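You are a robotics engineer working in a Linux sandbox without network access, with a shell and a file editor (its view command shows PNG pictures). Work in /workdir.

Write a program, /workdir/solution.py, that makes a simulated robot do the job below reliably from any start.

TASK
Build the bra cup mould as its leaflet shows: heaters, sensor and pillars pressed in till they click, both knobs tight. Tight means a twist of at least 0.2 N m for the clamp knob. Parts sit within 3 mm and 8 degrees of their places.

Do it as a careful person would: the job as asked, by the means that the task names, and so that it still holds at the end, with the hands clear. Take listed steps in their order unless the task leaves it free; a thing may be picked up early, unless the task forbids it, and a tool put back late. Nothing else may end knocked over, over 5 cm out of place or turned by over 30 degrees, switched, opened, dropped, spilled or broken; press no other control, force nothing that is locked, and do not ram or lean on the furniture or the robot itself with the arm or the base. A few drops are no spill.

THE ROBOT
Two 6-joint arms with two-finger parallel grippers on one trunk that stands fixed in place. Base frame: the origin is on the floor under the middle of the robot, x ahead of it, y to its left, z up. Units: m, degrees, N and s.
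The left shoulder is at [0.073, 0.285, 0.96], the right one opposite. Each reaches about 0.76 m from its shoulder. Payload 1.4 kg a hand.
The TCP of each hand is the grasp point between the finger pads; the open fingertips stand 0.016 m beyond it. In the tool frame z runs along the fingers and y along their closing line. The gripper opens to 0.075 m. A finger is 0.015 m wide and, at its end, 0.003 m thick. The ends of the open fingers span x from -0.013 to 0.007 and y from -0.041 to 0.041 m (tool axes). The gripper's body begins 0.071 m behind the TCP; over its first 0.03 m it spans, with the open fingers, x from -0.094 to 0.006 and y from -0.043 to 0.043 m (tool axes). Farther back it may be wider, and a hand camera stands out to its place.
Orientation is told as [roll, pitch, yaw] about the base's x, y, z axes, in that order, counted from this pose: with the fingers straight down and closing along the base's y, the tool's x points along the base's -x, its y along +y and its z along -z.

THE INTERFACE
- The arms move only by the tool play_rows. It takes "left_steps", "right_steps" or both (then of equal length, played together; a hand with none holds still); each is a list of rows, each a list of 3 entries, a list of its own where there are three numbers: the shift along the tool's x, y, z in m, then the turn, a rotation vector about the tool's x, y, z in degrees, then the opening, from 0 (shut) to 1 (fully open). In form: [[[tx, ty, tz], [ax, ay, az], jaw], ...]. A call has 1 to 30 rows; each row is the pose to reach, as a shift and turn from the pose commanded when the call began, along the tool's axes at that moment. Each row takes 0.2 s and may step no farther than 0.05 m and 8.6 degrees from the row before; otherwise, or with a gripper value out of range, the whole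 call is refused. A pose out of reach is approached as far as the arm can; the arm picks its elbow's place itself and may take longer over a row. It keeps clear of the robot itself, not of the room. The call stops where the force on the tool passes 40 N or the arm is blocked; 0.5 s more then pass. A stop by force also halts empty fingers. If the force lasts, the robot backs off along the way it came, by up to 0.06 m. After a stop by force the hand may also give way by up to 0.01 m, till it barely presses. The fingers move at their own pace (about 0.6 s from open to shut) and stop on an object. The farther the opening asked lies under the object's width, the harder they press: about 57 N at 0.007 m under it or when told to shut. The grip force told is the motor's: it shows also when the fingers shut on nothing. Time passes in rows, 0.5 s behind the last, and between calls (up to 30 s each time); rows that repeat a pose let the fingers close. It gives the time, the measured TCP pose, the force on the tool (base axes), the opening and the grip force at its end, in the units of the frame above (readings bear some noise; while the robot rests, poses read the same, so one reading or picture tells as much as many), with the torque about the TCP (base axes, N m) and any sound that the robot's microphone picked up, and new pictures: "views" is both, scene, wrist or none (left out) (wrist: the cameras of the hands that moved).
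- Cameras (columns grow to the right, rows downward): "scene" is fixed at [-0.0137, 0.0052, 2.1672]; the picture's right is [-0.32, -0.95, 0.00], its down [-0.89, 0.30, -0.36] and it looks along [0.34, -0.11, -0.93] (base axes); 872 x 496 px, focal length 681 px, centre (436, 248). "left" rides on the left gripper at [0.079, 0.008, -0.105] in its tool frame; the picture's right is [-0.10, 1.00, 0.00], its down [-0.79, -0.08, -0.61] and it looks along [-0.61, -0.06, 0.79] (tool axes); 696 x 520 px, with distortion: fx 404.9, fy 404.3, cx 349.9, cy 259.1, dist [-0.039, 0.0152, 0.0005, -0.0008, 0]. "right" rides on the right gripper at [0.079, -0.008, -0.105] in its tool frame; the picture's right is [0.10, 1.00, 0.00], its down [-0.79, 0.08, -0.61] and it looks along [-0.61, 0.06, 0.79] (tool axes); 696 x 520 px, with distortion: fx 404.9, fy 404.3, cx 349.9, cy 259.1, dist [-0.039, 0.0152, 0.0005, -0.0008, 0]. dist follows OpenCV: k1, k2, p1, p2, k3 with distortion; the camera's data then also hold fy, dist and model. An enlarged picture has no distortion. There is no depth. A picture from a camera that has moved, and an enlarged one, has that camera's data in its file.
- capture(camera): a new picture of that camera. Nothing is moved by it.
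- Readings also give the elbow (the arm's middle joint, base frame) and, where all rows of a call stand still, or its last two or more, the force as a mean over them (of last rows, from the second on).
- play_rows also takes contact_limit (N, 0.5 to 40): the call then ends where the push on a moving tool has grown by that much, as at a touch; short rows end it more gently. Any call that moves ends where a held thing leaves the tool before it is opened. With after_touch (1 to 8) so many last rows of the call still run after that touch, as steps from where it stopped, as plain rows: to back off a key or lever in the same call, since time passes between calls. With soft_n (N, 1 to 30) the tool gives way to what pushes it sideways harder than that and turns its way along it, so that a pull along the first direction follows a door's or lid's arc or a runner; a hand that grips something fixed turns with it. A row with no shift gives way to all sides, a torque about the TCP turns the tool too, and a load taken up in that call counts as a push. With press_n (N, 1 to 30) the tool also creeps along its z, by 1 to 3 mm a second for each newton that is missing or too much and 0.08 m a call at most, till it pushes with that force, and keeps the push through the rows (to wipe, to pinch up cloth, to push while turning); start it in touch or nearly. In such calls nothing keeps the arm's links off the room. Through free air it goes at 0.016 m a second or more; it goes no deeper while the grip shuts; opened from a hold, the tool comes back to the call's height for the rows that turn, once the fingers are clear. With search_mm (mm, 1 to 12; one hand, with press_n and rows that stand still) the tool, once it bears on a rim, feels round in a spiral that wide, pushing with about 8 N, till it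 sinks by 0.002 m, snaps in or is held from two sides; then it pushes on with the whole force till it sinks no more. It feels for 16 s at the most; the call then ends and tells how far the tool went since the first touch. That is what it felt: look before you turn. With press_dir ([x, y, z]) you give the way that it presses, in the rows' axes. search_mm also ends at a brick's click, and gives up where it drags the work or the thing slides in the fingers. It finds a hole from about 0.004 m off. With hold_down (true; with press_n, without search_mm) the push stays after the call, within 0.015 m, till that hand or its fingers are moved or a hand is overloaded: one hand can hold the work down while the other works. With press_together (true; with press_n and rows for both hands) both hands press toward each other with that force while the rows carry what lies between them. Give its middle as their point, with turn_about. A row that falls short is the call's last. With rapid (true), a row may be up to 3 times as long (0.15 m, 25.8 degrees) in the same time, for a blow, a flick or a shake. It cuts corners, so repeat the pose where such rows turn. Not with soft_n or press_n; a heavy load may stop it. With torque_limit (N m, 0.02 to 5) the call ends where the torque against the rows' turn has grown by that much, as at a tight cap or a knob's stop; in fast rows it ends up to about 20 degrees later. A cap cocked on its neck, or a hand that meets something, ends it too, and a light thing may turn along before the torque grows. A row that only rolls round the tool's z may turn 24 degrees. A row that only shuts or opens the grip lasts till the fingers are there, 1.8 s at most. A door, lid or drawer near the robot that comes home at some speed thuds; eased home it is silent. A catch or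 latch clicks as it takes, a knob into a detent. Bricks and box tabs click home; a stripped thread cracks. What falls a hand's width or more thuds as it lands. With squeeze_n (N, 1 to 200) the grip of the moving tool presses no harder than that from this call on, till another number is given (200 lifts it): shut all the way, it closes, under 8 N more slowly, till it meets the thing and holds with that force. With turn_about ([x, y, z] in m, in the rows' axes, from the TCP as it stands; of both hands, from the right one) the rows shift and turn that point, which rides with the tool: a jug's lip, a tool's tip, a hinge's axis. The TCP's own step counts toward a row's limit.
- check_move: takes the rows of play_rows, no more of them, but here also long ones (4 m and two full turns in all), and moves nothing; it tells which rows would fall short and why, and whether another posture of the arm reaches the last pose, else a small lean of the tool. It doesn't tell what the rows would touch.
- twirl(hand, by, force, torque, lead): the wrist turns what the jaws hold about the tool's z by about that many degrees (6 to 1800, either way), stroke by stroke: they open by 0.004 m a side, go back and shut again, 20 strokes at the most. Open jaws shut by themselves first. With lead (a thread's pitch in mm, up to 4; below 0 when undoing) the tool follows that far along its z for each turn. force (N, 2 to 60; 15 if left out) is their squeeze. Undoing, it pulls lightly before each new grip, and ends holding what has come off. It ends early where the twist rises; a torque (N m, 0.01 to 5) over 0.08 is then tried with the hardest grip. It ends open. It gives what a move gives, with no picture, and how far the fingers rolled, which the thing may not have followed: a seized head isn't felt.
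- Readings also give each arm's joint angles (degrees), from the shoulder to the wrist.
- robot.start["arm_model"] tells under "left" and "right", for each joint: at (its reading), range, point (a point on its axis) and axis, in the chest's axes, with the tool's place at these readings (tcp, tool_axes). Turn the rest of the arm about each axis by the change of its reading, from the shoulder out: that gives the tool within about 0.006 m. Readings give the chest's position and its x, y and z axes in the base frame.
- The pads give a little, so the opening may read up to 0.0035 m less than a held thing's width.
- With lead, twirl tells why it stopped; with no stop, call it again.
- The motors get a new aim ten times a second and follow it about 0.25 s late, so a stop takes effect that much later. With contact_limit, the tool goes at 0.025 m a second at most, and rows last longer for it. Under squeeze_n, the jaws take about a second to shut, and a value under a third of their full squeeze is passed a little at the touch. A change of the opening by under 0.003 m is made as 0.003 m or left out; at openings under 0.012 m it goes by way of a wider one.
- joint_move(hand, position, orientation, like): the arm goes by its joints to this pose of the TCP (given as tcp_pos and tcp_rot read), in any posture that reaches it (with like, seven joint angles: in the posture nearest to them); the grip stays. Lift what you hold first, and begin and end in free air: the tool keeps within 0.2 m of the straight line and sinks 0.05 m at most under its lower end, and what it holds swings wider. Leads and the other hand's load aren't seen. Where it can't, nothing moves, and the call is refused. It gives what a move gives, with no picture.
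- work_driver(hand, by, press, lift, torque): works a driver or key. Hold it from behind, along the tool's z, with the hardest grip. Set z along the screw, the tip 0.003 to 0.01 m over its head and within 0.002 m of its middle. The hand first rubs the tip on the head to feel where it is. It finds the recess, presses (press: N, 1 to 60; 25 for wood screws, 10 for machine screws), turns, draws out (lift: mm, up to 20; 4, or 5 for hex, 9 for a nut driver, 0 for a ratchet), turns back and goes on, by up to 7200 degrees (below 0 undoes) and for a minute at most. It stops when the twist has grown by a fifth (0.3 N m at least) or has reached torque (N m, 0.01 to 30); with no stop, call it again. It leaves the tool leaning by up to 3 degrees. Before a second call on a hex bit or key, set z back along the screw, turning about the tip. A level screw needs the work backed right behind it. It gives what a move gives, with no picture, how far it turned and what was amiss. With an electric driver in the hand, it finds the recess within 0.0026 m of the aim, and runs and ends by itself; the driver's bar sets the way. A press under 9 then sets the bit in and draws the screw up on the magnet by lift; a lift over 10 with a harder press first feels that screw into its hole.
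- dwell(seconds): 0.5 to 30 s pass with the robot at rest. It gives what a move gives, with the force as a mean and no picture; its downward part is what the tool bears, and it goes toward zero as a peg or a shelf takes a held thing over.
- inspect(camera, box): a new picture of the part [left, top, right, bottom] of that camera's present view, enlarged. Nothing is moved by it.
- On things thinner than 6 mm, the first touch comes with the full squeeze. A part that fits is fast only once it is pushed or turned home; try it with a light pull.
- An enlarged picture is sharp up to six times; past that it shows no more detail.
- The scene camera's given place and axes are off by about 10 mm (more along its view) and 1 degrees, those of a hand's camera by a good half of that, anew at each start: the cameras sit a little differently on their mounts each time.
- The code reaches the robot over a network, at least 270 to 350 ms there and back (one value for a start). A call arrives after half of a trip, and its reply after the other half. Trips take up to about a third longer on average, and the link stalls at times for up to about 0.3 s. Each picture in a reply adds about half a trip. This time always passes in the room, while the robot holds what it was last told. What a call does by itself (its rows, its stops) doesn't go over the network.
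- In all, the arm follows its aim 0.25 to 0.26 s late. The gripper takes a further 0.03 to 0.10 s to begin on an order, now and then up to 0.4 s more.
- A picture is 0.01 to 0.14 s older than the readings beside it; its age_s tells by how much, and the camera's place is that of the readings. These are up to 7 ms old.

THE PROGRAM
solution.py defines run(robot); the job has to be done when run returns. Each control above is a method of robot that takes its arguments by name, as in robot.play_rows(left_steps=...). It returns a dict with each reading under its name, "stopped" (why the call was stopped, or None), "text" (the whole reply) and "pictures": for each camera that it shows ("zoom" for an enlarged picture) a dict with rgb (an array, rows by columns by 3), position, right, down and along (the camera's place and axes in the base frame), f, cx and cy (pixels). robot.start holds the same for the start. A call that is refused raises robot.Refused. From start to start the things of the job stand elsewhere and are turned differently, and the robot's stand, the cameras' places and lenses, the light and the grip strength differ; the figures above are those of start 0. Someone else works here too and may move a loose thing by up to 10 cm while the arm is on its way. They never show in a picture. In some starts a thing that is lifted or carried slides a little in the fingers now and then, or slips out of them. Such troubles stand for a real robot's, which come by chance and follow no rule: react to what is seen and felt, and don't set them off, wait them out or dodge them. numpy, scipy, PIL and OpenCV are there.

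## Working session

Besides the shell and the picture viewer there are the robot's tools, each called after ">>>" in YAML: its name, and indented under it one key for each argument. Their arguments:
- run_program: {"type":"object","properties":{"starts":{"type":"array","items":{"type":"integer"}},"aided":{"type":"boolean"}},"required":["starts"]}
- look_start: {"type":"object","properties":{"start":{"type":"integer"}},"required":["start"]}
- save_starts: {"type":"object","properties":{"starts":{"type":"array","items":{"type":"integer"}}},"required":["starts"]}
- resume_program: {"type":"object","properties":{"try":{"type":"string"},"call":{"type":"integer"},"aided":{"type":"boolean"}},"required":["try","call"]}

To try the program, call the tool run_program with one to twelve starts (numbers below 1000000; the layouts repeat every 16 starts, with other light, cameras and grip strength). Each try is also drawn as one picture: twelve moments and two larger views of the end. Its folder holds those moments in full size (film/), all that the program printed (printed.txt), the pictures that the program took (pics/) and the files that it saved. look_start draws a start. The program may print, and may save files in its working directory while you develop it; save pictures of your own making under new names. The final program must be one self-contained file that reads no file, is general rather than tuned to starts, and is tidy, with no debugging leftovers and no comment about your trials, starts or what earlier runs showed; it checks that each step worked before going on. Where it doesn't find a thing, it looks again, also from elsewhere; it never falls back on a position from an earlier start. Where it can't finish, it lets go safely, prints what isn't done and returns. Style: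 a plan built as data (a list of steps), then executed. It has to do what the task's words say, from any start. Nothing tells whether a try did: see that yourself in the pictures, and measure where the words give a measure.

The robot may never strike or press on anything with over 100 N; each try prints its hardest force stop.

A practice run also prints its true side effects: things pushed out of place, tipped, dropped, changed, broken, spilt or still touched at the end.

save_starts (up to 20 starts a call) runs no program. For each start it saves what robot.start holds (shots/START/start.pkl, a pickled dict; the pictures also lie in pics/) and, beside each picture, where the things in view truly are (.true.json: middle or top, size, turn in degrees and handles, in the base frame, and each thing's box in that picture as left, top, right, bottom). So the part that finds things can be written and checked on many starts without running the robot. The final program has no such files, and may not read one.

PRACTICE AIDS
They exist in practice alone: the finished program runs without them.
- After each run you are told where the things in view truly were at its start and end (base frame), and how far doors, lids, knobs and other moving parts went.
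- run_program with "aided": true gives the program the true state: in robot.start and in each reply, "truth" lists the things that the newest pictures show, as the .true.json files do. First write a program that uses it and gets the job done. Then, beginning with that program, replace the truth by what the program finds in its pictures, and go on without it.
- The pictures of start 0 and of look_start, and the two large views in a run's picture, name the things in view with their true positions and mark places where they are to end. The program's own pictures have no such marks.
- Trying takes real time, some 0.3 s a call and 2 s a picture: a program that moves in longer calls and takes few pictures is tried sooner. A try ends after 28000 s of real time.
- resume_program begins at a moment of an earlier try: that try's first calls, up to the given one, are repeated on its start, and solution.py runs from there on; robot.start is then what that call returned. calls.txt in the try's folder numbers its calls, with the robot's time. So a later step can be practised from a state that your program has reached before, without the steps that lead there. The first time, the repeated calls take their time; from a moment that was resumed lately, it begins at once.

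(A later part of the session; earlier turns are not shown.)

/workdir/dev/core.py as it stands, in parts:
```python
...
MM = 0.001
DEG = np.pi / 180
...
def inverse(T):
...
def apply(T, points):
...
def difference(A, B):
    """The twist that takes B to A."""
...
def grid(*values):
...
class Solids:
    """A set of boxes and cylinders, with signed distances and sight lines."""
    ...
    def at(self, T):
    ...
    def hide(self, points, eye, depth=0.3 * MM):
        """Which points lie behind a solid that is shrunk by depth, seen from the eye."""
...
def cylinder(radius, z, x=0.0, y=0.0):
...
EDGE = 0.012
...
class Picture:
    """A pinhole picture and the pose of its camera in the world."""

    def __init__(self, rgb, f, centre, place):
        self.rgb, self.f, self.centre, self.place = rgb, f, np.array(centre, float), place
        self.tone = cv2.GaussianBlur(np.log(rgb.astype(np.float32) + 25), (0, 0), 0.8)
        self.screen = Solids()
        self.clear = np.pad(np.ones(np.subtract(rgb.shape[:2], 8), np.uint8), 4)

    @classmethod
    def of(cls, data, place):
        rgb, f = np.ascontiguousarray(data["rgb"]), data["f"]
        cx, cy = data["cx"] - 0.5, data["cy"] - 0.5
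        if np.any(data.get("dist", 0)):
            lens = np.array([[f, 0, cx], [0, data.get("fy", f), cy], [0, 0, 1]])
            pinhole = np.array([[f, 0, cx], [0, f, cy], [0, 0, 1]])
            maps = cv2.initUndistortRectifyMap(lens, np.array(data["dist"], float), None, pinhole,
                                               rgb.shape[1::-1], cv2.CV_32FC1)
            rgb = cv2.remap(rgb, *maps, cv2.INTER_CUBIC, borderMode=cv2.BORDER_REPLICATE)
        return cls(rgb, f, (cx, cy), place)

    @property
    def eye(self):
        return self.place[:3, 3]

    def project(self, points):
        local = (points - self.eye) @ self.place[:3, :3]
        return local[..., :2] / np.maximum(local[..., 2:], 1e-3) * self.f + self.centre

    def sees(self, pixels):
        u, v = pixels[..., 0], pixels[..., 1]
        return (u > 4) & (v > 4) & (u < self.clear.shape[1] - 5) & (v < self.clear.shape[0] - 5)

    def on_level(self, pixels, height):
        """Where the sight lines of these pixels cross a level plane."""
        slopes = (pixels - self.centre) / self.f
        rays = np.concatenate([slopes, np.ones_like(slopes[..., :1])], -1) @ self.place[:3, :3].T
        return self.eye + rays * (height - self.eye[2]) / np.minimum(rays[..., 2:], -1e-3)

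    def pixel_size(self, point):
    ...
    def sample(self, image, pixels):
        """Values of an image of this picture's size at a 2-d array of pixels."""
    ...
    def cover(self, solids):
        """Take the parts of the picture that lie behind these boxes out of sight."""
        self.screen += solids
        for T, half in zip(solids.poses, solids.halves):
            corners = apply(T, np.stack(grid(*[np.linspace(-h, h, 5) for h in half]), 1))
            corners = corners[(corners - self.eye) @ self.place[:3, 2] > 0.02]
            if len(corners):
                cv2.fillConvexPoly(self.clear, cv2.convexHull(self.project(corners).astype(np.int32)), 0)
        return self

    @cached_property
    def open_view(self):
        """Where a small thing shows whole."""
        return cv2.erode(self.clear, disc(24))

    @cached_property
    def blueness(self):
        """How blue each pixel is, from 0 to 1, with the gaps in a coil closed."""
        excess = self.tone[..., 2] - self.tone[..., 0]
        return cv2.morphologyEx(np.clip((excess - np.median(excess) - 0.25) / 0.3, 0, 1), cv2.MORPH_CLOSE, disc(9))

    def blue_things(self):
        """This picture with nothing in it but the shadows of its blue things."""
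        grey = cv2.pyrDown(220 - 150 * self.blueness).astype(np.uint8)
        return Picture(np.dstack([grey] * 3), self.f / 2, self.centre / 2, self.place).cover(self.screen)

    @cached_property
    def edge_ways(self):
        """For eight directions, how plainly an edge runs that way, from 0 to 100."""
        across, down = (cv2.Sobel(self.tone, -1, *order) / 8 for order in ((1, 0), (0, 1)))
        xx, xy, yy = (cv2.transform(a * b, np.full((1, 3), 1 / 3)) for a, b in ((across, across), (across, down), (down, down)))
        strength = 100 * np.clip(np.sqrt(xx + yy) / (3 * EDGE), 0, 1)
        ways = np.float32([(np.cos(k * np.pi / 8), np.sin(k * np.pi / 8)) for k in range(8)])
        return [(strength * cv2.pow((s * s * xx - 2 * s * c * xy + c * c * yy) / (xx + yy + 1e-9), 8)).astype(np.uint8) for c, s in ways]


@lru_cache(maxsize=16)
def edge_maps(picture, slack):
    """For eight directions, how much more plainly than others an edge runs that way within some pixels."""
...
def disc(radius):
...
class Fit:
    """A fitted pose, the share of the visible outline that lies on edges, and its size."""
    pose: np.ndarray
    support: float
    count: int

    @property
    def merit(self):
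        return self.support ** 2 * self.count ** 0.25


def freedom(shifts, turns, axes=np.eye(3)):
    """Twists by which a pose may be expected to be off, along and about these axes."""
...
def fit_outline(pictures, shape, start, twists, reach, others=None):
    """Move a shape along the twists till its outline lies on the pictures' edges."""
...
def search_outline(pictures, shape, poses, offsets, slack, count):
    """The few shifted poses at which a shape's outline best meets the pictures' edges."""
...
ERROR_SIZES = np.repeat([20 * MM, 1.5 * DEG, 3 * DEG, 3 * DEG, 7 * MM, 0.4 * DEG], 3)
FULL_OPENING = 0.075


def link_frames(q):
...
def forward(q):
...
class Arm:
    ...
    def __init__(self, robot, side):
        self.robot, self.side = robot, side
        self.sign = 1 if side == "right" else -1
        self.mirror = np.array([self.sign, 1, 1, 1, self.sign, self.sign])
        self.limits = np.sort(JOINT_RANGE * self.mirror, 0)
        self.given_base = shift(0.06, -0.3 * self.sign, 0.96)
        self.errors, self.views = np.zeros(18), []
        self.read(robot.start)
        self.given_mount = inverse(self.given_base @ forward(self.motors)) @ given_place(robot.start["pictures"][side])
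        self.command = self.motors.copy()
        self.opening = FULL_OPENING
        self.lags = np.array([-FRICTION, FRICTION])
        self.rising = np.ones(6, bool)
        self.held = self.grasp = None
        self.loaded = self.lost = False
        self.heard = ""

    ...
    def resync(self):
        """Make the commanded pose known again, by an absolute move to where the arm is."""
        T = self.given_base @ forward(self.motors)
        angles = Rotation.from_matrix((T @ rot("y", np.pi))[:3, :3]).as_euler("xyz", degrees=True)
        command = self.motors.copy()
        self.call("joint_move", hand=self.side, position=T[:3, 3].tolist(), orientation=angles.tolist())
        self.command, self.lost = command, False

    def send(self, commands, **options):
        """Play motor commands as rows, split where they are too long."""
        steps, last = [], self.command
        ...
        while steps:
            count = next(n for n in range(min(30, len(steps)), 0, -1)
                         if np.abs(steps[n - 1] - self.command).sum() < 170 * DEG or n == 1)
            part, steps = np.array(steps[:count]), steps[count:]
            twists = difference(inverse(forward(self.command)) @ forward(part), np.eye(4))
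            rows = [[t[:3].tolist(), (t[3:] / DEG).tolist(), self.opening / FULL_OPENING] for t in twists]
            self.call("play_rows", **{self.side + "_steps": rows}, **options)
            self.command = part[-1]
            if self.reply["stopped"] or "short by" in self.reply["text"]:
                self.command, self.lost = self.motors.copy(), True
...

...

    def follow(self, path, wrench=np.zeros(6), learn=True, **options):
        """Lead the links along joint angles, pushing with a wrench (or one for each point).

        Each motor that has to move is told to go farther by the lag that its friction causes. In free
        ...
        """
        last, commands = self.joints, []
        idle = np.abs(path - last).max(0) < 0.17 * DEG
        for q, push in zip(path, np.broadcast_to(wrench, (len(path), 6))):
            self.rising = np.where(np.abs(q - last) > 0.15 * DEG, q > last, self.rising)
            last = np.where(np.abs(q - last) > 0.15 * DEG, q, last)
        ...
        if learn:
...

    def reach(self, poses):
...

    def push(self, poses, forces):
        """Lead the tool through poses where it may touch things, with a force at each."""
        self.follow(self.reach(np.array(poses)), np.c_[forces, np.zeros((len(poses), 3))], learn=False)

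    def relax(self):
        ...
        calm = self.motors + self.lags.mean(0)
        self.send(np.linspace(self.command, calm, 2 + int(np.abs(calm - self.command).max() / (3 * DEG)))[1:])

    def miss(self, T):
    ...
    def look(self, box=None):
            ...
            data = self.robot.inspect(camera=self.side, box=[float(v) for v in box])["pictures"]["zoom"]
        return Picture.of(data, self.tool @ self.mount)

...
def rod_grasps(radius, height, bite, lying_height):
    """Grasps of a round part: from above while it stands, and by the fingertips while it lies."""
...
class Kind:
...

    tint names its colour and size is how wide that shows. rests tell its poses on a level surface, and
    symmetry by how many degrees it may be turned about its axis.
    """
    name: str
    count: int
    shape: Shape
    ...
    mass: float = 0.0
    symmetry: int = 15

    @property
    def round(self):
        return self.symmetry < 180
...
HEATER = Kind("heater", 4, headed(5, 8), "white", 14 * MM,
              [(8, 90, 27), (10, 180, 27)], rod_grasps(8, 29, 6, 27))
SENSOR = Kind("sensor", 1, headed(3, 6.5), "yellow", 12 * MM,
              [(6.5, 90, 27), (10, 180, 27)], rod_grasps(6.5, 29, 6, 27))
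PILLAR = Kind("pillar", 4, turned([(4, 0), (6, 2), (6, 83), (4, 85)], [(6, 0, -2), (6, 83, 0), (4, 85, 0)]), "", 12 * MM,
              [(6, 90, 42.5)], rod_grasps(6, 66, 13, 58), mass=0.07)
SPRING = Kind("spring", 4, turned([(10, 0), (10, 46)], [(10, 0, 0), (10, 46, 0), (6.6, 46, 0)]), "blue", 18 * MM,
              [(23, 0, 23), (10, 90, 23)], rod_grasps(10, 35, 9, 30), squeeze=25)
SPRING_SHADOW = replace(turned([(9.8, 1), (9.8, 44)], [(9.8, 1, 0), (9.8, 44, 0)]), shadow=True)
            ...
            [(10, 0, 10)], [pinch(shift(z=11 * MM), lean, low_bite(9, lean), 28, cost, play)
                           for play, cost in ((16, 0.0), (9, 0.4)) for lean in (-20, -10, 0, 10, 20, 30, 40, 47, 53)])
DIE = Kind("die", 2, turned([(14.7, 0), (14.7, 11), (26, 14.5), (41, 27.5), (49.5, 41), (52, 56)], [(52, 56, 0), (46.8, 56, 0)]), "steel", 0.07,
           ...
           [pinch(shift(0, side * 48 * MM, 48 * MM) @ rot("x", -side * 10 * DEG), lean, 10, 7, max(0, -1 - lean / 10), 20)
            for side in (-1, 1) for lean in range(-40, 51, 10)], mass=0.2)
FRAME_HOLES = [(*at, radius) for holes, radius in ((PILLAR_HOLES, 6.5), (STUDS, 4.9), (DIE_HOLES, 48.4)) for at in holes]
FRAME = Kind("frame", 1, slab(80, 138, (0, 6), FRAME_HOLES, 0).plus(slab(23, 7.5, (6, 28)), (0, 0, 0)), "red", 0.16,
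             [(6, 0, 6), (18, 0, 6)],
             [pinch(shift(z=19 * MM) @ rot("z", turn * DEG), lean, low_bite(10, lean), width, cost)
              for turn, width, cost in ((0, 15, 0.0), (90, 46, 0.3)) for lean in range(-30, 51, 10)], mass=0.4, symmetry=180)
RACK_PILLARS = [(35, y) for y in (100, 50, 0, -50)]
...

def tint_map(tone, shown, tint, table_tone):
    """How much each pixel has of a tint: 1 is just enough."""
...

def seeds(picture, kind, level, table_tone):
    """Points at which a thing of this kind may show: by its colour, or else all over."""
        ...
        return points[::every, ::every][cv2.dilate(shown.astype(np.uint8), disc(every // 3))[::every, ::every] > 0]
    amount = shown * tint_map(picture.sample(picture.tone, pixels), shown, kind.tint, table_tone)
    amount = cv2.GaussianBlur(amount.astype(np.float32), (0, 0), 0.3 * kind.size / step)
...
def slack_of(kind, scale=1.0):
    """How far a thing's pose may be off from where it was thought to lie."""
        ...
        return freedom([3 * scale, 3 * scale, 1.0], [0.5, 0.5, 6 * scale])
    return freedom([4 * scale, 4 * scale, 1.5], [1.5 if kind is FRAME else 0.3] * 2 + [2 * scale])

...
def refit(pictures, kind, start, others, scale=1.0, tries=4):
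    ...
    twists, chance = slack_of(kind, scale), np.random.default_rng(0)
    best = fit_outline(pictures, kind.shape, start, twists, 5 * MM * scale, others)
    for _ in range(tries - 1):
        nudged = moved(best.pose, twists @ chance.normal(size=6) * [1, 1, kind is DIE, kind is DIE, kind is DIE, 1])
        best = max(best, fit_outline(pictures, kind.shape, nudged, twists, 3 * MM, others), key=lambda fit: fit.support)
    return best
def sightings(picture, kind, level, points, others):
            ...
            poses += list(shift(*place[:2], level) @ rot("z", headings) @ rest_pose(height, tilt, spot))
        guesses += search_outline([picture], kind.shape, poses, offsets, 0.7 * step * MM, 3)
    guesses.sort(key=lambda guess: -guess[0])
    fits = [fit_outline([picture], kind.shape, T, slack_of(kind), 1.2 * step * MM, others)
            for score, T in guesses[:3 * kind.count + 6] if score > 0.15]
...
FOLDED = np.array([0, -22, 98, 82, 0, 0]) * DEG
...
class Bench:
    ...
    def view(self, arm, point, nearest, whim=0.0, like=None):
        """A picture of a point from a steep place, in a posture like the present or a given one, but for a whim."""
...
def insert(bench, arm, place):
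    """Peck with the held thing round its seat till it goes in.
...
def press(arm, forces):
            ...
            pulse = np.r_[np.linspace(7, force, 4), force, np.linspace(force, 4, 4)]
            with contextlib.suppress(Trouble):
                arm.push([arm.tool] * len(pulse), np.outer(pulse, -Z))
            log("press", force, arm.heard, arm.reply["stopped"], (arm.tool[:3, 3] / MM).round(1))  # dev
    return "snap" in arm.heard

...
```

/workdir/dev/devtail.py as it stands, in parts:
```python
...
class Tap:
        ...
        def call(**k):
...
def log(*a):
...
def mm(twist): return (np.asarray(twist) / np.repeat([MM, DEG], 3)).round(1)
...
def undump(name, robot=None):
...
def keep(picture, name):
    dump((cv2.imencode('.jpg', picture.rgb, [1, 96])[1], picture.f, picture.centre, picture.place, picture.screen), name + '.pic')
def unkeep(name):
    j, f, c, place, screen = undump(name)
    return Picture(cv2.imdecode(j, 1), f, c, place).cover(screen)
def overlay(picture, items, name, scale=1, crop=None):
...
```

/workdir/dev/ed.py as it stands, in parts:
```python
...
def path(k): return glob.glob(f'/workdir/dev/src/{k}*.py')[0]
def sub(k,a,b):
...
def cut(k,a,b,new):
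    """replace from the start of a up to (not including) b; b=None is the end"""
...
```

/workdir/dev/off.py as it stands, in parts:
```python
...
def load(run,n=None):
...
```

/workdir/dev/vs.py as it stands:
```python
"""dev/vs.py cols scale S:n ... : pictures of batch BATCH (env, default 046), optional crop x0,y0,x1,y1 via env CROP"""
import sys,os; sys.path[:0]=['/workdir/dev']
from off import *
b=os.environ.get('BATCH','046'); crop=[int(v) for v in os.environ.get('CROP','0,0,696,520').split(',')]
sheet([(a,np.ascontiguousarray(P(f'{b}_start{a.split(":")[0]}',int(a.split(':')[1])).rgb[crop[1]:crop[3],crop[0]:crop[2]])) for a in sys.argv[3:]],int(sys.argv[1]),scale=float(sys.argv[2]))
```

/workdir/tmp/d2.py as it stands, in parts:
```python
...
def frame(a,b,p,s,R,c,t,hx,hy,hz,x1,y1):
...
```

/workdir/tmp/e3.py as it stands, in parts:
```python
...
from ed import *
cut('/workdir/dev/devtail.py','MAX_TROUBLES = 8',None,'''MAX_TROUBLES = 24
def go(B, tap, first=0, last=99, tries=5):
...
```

```bash
cd /workdir; cat > tmp/t5.py <<'EOF'
import sys; sys.path[:0]=['/workdir/dev']
from off import *
from scipy.optimize import minimize
B=load('046_start6')
plates=[(.42,-.08),(.44,-.04),(.48,-.19),(.6,-.13),(.6,.03),(.51,.02),(.42,.03),(.42,-.19)]
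def pix(arm,q,pts):
    l=apply(inverse(arm.given_base@forward(q)@arm.given_mount),np.array(pts)); return l[:,:2]/l[:,2:]*405+[350,259], l[:,2]
pts=[(x+a,y+b,z) for x,y in plates for a in(-.066,.066) for b in(-.122,.122) for z in(.76,.85)]
for arm in B.arms:
  for zt in (1.12,1.16,1.2):
    def cost(q):
        u,d=pix(arm,q,pts); t=(arm.given_base@forward(q))[:3,3]
        room=np.minimum(q-arm.limits[0],arm.limits[1]-q).min()
        return ((u[:,0].mean()-350)/200)**2+((u[:,1].mean()-140)/30)**2+(max(0,zt-t[2])/.005)**2+(max(0,t[0]-.2)/.02)**2+(max(0,5*DEG-room)/DEG)**2+((t[2]-zt)/.05)**2+(max(0,.3-abs(t[1]))/.02)**2+(max(0,-45*DEG-q[1])/DEG)**2+q[0]**2+q[4]**2
    r=min((minimize(cost,FOLDED+np.array([0,0,0,0,0,k]),method='Powell') for k in(-1,0,1)),key=lambda r:r.fun); q=r.x; u,d=pix(arm,q,pts)
    print(arm.side,zt,(q/DEG).round(),'tcp',(arm.given_base@forward(q))[:3,3].round(2),'cam',(arm.given_base@forward(q)@arm.given_mount)[:3,3].round(2),'u',u.min(0).round(),u.max(0).round(),'d',d.min().round(2),d.max().round(2),round(r.fun,1))
EOF
python3 tmp/t5.py; cat dev/sim.py dev/world.py; cat dev/ed.py
```

```text
right 1.12 [  8. -45. 104.  82.  -3. -45.] tcp [ 0.2  -0.3   1.12] cam [ 0.11 -0.38  1.17] u [234. -98.] [547. 275.] d 0.33 0.86 0.1
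right 1.16 [  5. -45.  97.  82.  -0. -52.] tcp [ 0.21 -0.32  1.16] cam [ 0.11 -0.4   1.2 ] u [304. -90.] [586. 290.] d 0.34 0.88 0.4
right 1.2 [  4. -45.  90.  82.  -1. -63.] tcp [ 0.21 -0.33  1.2 ] cam [ 0.11 -0.41  1.24] u [358. -72.] [611. 305.] d 0.35 0.89 0.7
left 1.12 [  7. -45. 103.  82.  18.  45.] tcp [0.2  0.3  1.12] cam [0.1  0.37 1.15] u [ 86. -25.] [414. 247.] d 0.39 0.89 0.6
left 1.16 [ -4. -45.  96.  82.   9.  48.] tcp [0.2  0.3  1.16] cam [0.11 0.38 1.19] u [103. -23.] [390. 271.] d 0.4 0.91 0.5
left 1.2 [-10. -45.  90.  82.   5.  58.] tcp [0.21 0.3  1.2 ] cam [0.12 0.39 1.23] u [103.  -9.] [348. 288.] d 0.41 0.93 0.6
"""offline planning run: things are teleported, but routes and views are planned"""
import sys; sys.path[:0]=['/workdir/dev']
from world import *
import solution as S
OUT=[]
def goto(B,arm,qs,opening):
    for q in qs[:6]:
        if route(arm,arm.joints,q,B.obstacles(arm),laden_balls(arm,opening),B.chance) is not None:
            for _ in range(3): arm.motors=arm.motors+q-arm.joints; arm.command=arm.motors.copy()
            return
    raise Trouble('no free way')
def steer(B,arm,goals,opening): goto(B,arm,goals,opening); arm.opening=arm.width=opening
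def to(arm,T): q=arm.reach(T); arm.motors=q.copy(); arm.command=q.copy()
ROUTES=True
def fake_carry(B,leg):
    t,arm=leg.thing,leg.arm; tool=t.pose@leg.spin@leg.grasp.pose
    if ROUTES:
        B.view(arm,t.middle,0.17+t.kind.size,like=arm.reach(tool@BACK)); B.travel(arm,[arm.reach(tool@BACK)],leg.grasp.opening)
        to(arm,raised(tool,sunk_depth(t)+HOVER)); arm.held,arm.grasp,arm.width=t,leg.grasp,leg.grasp.width; arm.opening=0.0
        try: B.travel(arm,[lookout(B,arm,leg.place)])
        finally: arm.held=None
        to(arm,leg.place.tool(leg.grasp)@BACK); arm.width=arm.opening=leg.grasp.opening
    t.pose,t.host=leg.place.pose,leg.place.host
    if leg.last and t.host is B.mould: t.done=True
    w={None:'t',PLATE:'P' if t.done else 'p',RACK:'r',DIE_RACK:'d'}[t.host and t.host.kind]
    OUT.append(f"{t.kind.name[:2]}{arm.side[0] if leg.grasp.firm else arm.side[0].upper()}>{w}"+(f'({leg.cost:.0f})' if leg.cost>5.5 and leg.last or leg.cost>11 else ''))
    if t.kind is KNOB and t.done: OUT.append(f'[{len(plan_strokes(B,t)[2])}]')
    return leg.last
def fake_drag(B,leg,way):
    r=leg.thing.host; B.set_pose(r,dragged(r.pose,leg.thing.middle,way)); OUT.append(f'DRAG{(way[:2]/MM).round()}')
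S.carry=fake_carry; S.drag=fake_drag; Bench.steer=steer; Bench.look=lambda *a:None; S.recover=lambda B:None
def note(B,step,e): OUT.append(f'!![{step.name}: {e}]'); dump(B,f'/workdir/tmp/fail{B.name}.pkl')
S.note_trouble=note; S.print=lambda *a:None
def random_layout(seed):
    g=np.random.default_rng(seed); L=LAY[seed%16]; things=[(k,T) for k,T in L['things'] if not k.small]; B=bench_of(seed,dict(L,things=things))
    for k in (HEATER,SENSOR,SPRING,KNOB):
        for _ in range(k.count):
            for _ in range(999):
                o=LAY[g.integers(16)]; c=[T for kk,T in o['things'] if kk.small]; p=(L['plate']@inverse(o['plate'])@c[g.integers(len(c))])[:3,3]+g.normal(size=3)*.03
                t=Thing(k,shift(*p[:2],TABLE)@rot('z',g.uniform(0,7))@rest_pose(*k.rests[0]))
                if B.on_table(p[None],.02)[0] and min(np.linalg.norm(t.middle[:2]-a.base[:2,3]) for a in B.arms)<.705 and (B.solids()+box((0,.3),(-.21,.21),(0,.1)).at(L['leaflet'])).distance(skin(t.solids)).min()>.008: break
            B.things.append(t); things.append((k,t.pose))
    return dict(L,things=things)
def play(s):
    OUT.clear(); B=bench_of(s,random_layout(s) if s>=16 else None); B.name=s; t0=time.time(); ok=True
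    for step in PLAN[2:]:
        if not S.attempt(B,replace(step,tries=2)): ok=False; break
    o=' '.join(OUT)
    import re
    print(s,'ok' if ok else 'FAIL',len([x for x in OUT if '>' in x]),'legs',f'{time.time()-t0:.0f}s',re.sub(r'\b(pi|di|sp)[rl]>P ','',o+' '),flush=True)
if __name__=='__main__':
    if 'v' in sys.argv: S.log=print
    if 'q' in sys.argv: ROUTES=False
    for s in sys.argv[1:]:
        if s.isdigit(): play(int(s))
"""offline benches from true layouts"""
import sys; sys.path[:0]=['/workdir/dev']
from off import *
import copy
LAY=undump('/workdir/tmp/layouts.pkl')
def bench_of(s,lay=None):
    L=lay or LAY[s%16]; B=load('021_start6',117)
    for a in B.arms:
        a.errors=a.errors*0; a.motors=FOLDED.copy(); a.command=FOLDED.copy(); a.width=a.opening=FULL_OPENING
    B.mould=Thing(PLATE,flat(L['plate'],PLATE_TOP),done=True); B.things=[B.mould]; B.table=B.mould.pose
    B.leaflet=LEAFLET.solids.at(L['leaflet']); B.front=(inverse(flat(B.table,TABLE))@L['leaflet'])[0,3]-LEAFLET_SETBACK
    for k,T in L['things']:
        t=Thing(k,T,2.0); B.things.append(t)
        if k is RACK: B.things+=[Thing(PILLAR,p.pose,2.0,t) for p in B.seats(t,PILLAR)]
    B.left_end=.5; B.rack_home=B.loose(RACK)[0].pose
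    for t in B.loose(FRAME)+B.loose(DIE): B.left_end=max(B.left_end,apply(inverse(B.table),skin(t.solids))[:,1].max())
    spots=np.stack(grid(np.arange(0.1,1.1,0.015),np.arange(-1.0,0.7,0.015),[TABLE]),1)
    B.spots=spots[B.on_table(spots,-0.03)&(B.leaflet.distance(spots)>0.005)]
    B.bare=np.where(B.on_table(B.spots)&(B.solids().distance(B.spots+.012*Z)>.004),1.,-1.)
    B.chance=np.random.default_rng(s)
    return B
if __name__=='__main__':
    from top import top
    sheet([(s,top(bench_of(int(s)),k=330)[:,30:-20]) for s in sys.argv[1:]],4)
import glob
def path(k): return glob.glob(f'/workdir/dev/src/{k}*.py')[0]
def sub(k,a,b):
    f=path(k) if k[0].isdigit() else k; s=open(f).read(); assert s.count(a)>=1,(f,a); open(f,'w').write(s.replace(a,b))
def cut(k,a,b,new):
    """replace from the start of a up to (not including) b; b=None is the end"""
    f=path(k) if k[0].isdigit() else k; s=open(f).read(); i=s.index(a); j=s.index(b,i+1) if b else len(s); open(f,'w').write(s[:i]+new+s[j:])
```

```bash
cd /workdir; cp -r dev/src dev/src_046
cat > tmp/e1.py <<'EOF'
import sys; sys.path.insert(0,'/workdir/dev')
from ed import *
# ---------------- pictures
sub('20','''    """A pinhole picture and the pose of its camera in the world."""

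    def __init__(self, rgb, f, centre, place):
        self.rgb, self.f, self.centre, self.place = rgb, f, np.array(centre, float), place
        self.tone = cv2.GaussianBlur(np.log(rgb.astype(np.float32) + 25), (0, 0), 0.8)
''','''    """A pinhole picture, the pose of its camera in the world and the tone in which that shows the table."""

    def __init__(self, rgb, f, centre, place, table_tone=None):
        self.rgb, self.f, self.centre, self.place, self.table_tone = rgb, f, np.array(centre, float), place, table_tone
''')
sub('20','''    def of(cls, data, place):''','''    def of(cls, data, place, table_tone):''')
sub('20','''        return cls(rgb, f, (cx, cy), place)

''','''        return cls(rgb, f, (cx, cy), place, table_tone)

    @property
    @lru_cache(maxsize=5)
    def tone(self):
        return cv2.GaussianBlur(np.log(self.rgb.astype(np.float32) + 25), (0, 0), 0.8)

''')
cut('20','''    @cached_property
    def blueness''','''@lru_cache(maxsize=16)
def edge_maps''','''    @cached_property
    def blue_things(self):
        """This picture with nothing in it but the shadows of its blue things, with the gaps in a coil closed."""
        excess = self.tone[..., 2] - self.tone[..., 0]
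        blue = cv2.morphologyEx(np.clip((excess - np.median(excess) - 0.25) / 0.3, 0, 1), cv2.MORPH_CLOSE, disc(9))
        grey = cv2.pyrDown(220 - 150 * blue).astype(np.uint8)
        return Picture(np.dstack([grey] * 3), self.f / 2, self.centre / 2, self.place).cover(self.screen)

    @property
    @lru_cache(maxsize=3)
    def edge_ways(self):
        """For eight directions, how plainly an edge runs that way, from 0 to 100."""
        across, down = (cv2.Sobel(self.tone, -1, *order) / 8 for order in ((1, 0), (0, 1)))
        xx, xy, yy = (cv2.transform(a * b, np.full((1, 3), 1 / 3)) for a, b in ((across, across), (across, down), (down, down)))
        strength = 100 * np.clip(np.sqrt(xx + yy) / (3 * EDGE), 0, 1)
        ways = np.float32([(np.cos(k * np.pi / 8), np.sin(k * np.pi / 8)) for k in range(8)])
        return [(strength * cv2.pow((s * s * xx - 2 * s * c * xy + c * c * yy) / (xx + yy + 1e-9), 8)).astype(np.uint8) for c, s in ways]


''')
sub('20','@lru_cache(maxsize=16)\ndef edge_maps','@lru_cache(maxsize=4)\ndef edge_maps')
sub('20','''    """A fitted pose, the share of the visible outline that lies on edges, and its size."""
    pose: np.ndarray
    support: float
    count: int
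''','''    """A fitted pose, the share of the visible outline that lies on edges, and its size.

    colour is the share of a part's painted patch that shows its colour, where enough of that is in view.
    """
    pose: np.ndarray
    support: float
    count: int
    colour: float = np.nan
''')
# ---------------- arm
sub('30','''        self.held = self.grasp = None
''','''        self.rest, self.table_tone = FOLDED, np.zeros(3)
        self.held = self.grasp = None
''')
sub('30','''FULL_OPENING = 0.075
''','''FULL_OPENING = 0.075
FOLDED = np.array([0, -40, 100, 76, 0, 0]) * DEG
''')
sub('30','return Picture.of(data, self.tool @ self.mount)','return Picture.of(data, self.tool @ self.mount, self.table_tone)')
sub('30','''        self.call("joint_move", hand=self.side, position=T[:3, 3].tolist(), orientation=angles.tolist())
        self.command, self.lost = command, False
''','''        with contextlib.suppress(Trouble):
            self.call("joint_move", hand=self.side, position=T[:3, 3].tolist(), orientation=angles.tolist())
            self.command, self.lost = command, False
''')
sub('30','''            count = next(n for n in range(min(30, len(steps)), 0, -1)
                         if np.abs(steps[n - 1] - self.command).sum() < 170 * DEG or n == 1)
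            part, steps = np.array(steps[:count]), steps[count:]
            twists = difference(inverse(forward(self.command)) @ forward(part), np.eye(4))
            rows = [[t[:3].tolist(), (t[3:] / DEG).tolist(), self.opening / FULL_OPENING] for t in twists]
            self.call("play_rows", **{self.side + "_steps": rows}, **options)
            self.command = part[-1]
''','''            twists = difference(inverse(forward(self.command)) @ forward(np.array(steps[:30])), np.eye(4))
            rows = [[t[:3].tolist(), (t[3:] / DEG).tolist(), self.opening / FULL_OPENING]
                    for t in itertools.takewhile(lambda t: np.linalg.norm(t[3:]) < 160 * DEG, twists)]
            self.call("play_rows", **{self.side + "_steps": rows}, **options)
            self.command, steps = steps[len(rows) - 1], steps[len(rows):]
''')
sub('30','''    def follow(self, path, wrench=np.zeros(6), learn=True, **options):
        """Lead the links along joint angles, pushing with a wrench (or one for each point).
''','''    def follow(self, path, wrench=np.zeros(6), learn=True, opening=None, **options):
        """Lead the links along joint angles, pushing with a wrench (or one for each point), once the fingers have an opening.
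''')
sub('30','''        last, commands = self.joints, []
''','''        last, commands = self.joints, []
        if opening is not None:
            self.opening, commands = opening, [self.command]
''')
sub('30','''    def push(self, poses, forces):
        """Lead the tool through poses where it may touch things, with a force at each."""
        self.follow(self.reach(np.array(poses)), np.c_[forces, np.zeros((len(poses), 3))], learn=False)
''','''    def push(self, poses, forces, way=-Z, **options):
        """Lead the tool through poses where it may touch things, with a force at each; tell whether nothing stopped it."""
        path = self.reach(np.array(poses))
        try:
            self.follow(path, np.outer(np.broadcast_to(forces, len(path)), np.r_[way, 0, 0, 0]), learn=False, **options)
        except Trouble:
            return False
        return True
''')
sub('30','''        self.send(np.linspace(self.command, calm, 2 + int(np.abs(calm - self.command).max() / (3 * DEG)))[1:])
''','''        with contextlib.suppress(Trouble):
            self.send(np.linspace(self.command, calm, 2 + int(np.abs(calm - self.command).max() / (3 * DEG)))[1:])
''')
# ---------------- models
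sub('40','''    tint names its colour and size is how wide that shows. rests tell its poses on a level surface, and
    symmetry by how many degrees it may be turned about its axis.
''','''    tint names its colour and size is how wide that shows. rests tell its poses on a level surface, and
    symmetry by how many degrees it may be turned about its axis. patch is a part of it by whose colour
    it is told from other things: that colour, and a radius and two heights in mm. lean is by how many
    degrees it may lean and still go into a seat.
''')
sub('40','''    symmetry: int = 15
''','''    symmetry: int = 15
    patch: tuple = ()
    lean: int = 8
''')
sub('40','rod_grasps(8, 29, 6, 27))','rod_grasps(8, 29, 6, 27), patch=("brass", 3, 3, 15))')
sub('40','rod_grasps(6.5, 29, 6, 27))','rod_grasps(6.5, 29, 6, 27), patch=("yellow", 4, 19, 35))')
sub('40','rod_grasps(6, 66, 13, 58), mass=0.07)','rod_grasps(6, 66, 13, 58), mass=0.07, patch=("grey", 3.5, 5, 83), lean=4)')
sub('40','rod_grasps(10, 35, 9, 30), squeeze=25)','rod_grasps(10, 35, 9, 30), squeeze=25, patch=("blue", 8, 3, 44), lean=12)')
sub('40','''for lean in (-20, -10, 0, 10, 20, 30, 40, 47, 53)])''','''for lean in (-20, -10, 0, 10, 20, 30, 40, 47, 53)],
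            patch=("dark", 9, 6, 12), lean=4)''')
sub('40','for lean in range(-40, 51, 10)], mass=0.2)','for lean in range(-40, 51, 10)], mass=0.2, lean=20)')
sub('40','mass=0.4, symmetry=180)','mass=0.4, symmetry=180, lean=4)')
sub('40','''    @property
    def spins(self):''','''    @property
    def looks(self):
        """The shape that is sought in pictures."""
        return SPRING_SHADOW if self is SPRING else self.shape

    def filtered(self, pictures):
        """The pictures in which that shape is sought."""
        return [picture.blue_things if self is SPRING else picture for picture in pictures]

    @property
    def spins(self):''')
# ---------------- finding
cut('45','def tint_map(','def seeds(','''def tint_amount(tone, tint):
    """How much of a tint each tone has, counted from the table's: 1 is just enough."""
    red, green, blue = np.moveaxis(tone, -1, 0)
    return np.clip({"blue": (blue - red) / 0.35,
                    "yellow": (green - blue - np.abs(red - green)) / 0.35,
                    "brass": (green - blue) / 0.12,
                    "red": (red - green - np.abs(green - blue)) / 0.2,
                    "steel": np.minimum(blue - red, 0.1) / 0.06,
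                    "wood": np.minimum(red - green, green - blue) / 0.07,
                    "grey": 2 - np.maximum(red - blue, 0.5 * (blue - red)) / 0.15,
                    "dark": -np.maximum(red, blue) / 0.55}[tint], 0, 2.5)


def tint_map(tone, shown, tint):
    """How much each pixel has of a tint; white and black are told from what lies round them."""
    if tint not in ("white", "black"):
        return tint_amount(tone, tint)
    light = tone.mean(2)
    coarse = np.where(shown, light, np.median(light[shown]))[::3, ::3]
    around = cv2.medianBlur(np.clip(128 + 60 * coarse, 0, 255).astype(np.uint8), 15)
    contrast = light - (cv2.resize(around, light.shape[::-1]) - 128.0) / 60
    colourless = np.abs(tone[..., 0] - tone[..., 2]) < 0.25
    return colourless * np.clip(contrast / (0.1 if tint == "white" else -0.4), -1, 2.5)


def colour_share(pictures, kind, T, others):
    """The least share of a part's patch that has its colour, in those pictures that show enough of it."""
    tint, radius, low, high = kind.patch
    angles, heights = grid(np.arange(0, 360, 45) * DEG, np.linspace(low, high, 7))
    points = apply(T, np.c_[radius * np.cos(angles), radius * np.sin(angles), heights] * MM)
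    head = cylinder(kind.radius, ((high + 2) * MM, kind.length)).at(T) if kind is HEATER else Solids()
    shares = []
    for picture in pictures:
        pixels = picture.project(points)
        pixels = pixels[picture.sees(pixels) & ~(others + head + picture.screen).hide(points, picture.eye, -0.9 * MM)]
        if len(pixels) > 0.25 * len(points):
            shares.append(np.mean(tint_amount(picture.sample(picture.tone, pixels[None]) - picture.table_tone, tint) > 1))
    return min(shares, default=np.nan)


def fit_thing(pictures, kind, start, twists, reach, others):
    """Fit a thing's outline; a fit that lies on the wrong colour has no support."""
    fit = fit_outline(kind.filtered(pictures), kind.looks, start, twists, reach, others)
    if kind.patch:
        fit.colour = colour_share(pictures, kind, fit.pose, others)
        fit.support *= not fit.colour < 0.4
    return fit


''')
sub('45','def seeds(picture, kind, level, table_tone):','def seeds(picture, kind, level):')
sub('45','tint_map(picture.sample(picture.tone, pixels), shown, kind.tint, table_tone)','tint_map(picture.sample(picture.tone, pixels) - picture.table_tone, shown, kind.tint)')
sub('45','''    return freedom([4 * scale, 4 * scale, 1.5], [1.5 if kind is FRAME else 0.3] * 2 + [2 * scale])''','''    return freedom([4 * scale, 4 * scale, 3 if kind is FRAME else 1.5], [2 if kind is FRAME else 0.3] * 2 + [2 * scale])''')
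sub('45','best = fit_outline(pictures, kind.shape, start, twists, 5 * MM * scale, others)','best = fit_thing(pictures, kind, start, twists, 5 * MM * scale, others)')
sub('45','fit_outline(pictures, kind.shape, nudged, twists, 3 * MM, others)','fit_thing(pictures, kind, nudged, twists, 3 * MM, others)')
sub('45','search_outline([picture], kind.shape, poses, offsets, 0.7 * step * MM, 3)','search_outline(kind.filtered([picture]), kind.looks, poses, offsets, 0.7 * step * MM, 3)')
sub('45','fit_outline([picture], kind.shape, T, slack_of(kind), 1.2 * step * MM, others)','fit_thing([picture], kind, T, slack_of(kind), 1.2 * step * MM, others)')
sub('dev/devtail.py','picture.place, picture.screen), name','picture.place, picture.screen, picture.table_tone), name')
sub('dev/devtail.py','''    j, f, c, place, screen = undump(name)
    return Picture(cv2.imdecode(j, 1), f, c, place).cover(screen)''','''    j, f, c, place, screen, *tone = undump(name)
    return Picture(cv2.imdecode(j, 1), f, c, place, *tone).cover(screen)''')
EOF
python3 tmp/e1.py && echo done; sed -n 1,60p dev/det3.py
```

```text
done
import sys; sys.path[:0]=['/workdir/dev']
from data import *
from det1 import NAMES,MID,truth
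def offline(s,verbose=True):
    pics,B0=survey(s); B=Bench.__new__(Bench); B.arms=B0.arms; B.plate=B0.plate; B.things=[]; B.table_tones={}; B.unknown=Solids(); B.fixtures=Solids()
    B.find_leaflet(pics); sides=['right']*6+['left']*3
    for p,side in zip(pics,sides): B.learn_table_tone(p,side)
    tr=[x for T in undump(rundir(s)+'/truths.pkl') for x in T]
    for kind in (RACK,FRAME,DIE_RACK,DIE,SPRING,KNOB,SENSOR,HEATER):
        t0=time.time()
        for p,side in zip(pics,sides): B.detect(p,side,kind)
        ts=sorted(B.loose(kind),key=lambda t:-t.merit); line=f'{s} {kind.name:8s} {time.time()-t0:4.1f}s'
        for i,t in enumerate(ts[:kind.count+2]):
            c=(t.pose@shift(z=MID[kind]*MM))[:3,3]
            ds=[np.array(x['centre'])-c for x in tr if NAMES.get(x['name']) is kind]
            d=min(ds,key=np.linalg.norm)/MM if ds else np.zeros(3)
            line+=(' ||' if i==kind.count else ' ')+('%.2f/%d'%(t.fit.support,t.fit.count))+('' if np.linalg.norm(d)<40 else '!')
        for t in ts[kind.count:]: B.things.remove(t)
        if kind is RACK:
            for t in ts[:1]: B.things+=[Thing(PILLAR,t.pose@shift(x*MM,y*MM,-17.5*MM)) for x,y in RACK_PILLARS]
        print(line,flush=True)
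    return pics,B
if __name__=='__main__':
    for s in map(int,sys.argv[1:]):
        pics,B=offline(s); dump(B,f'/workdir/tmp/B{s}.pkl')
```

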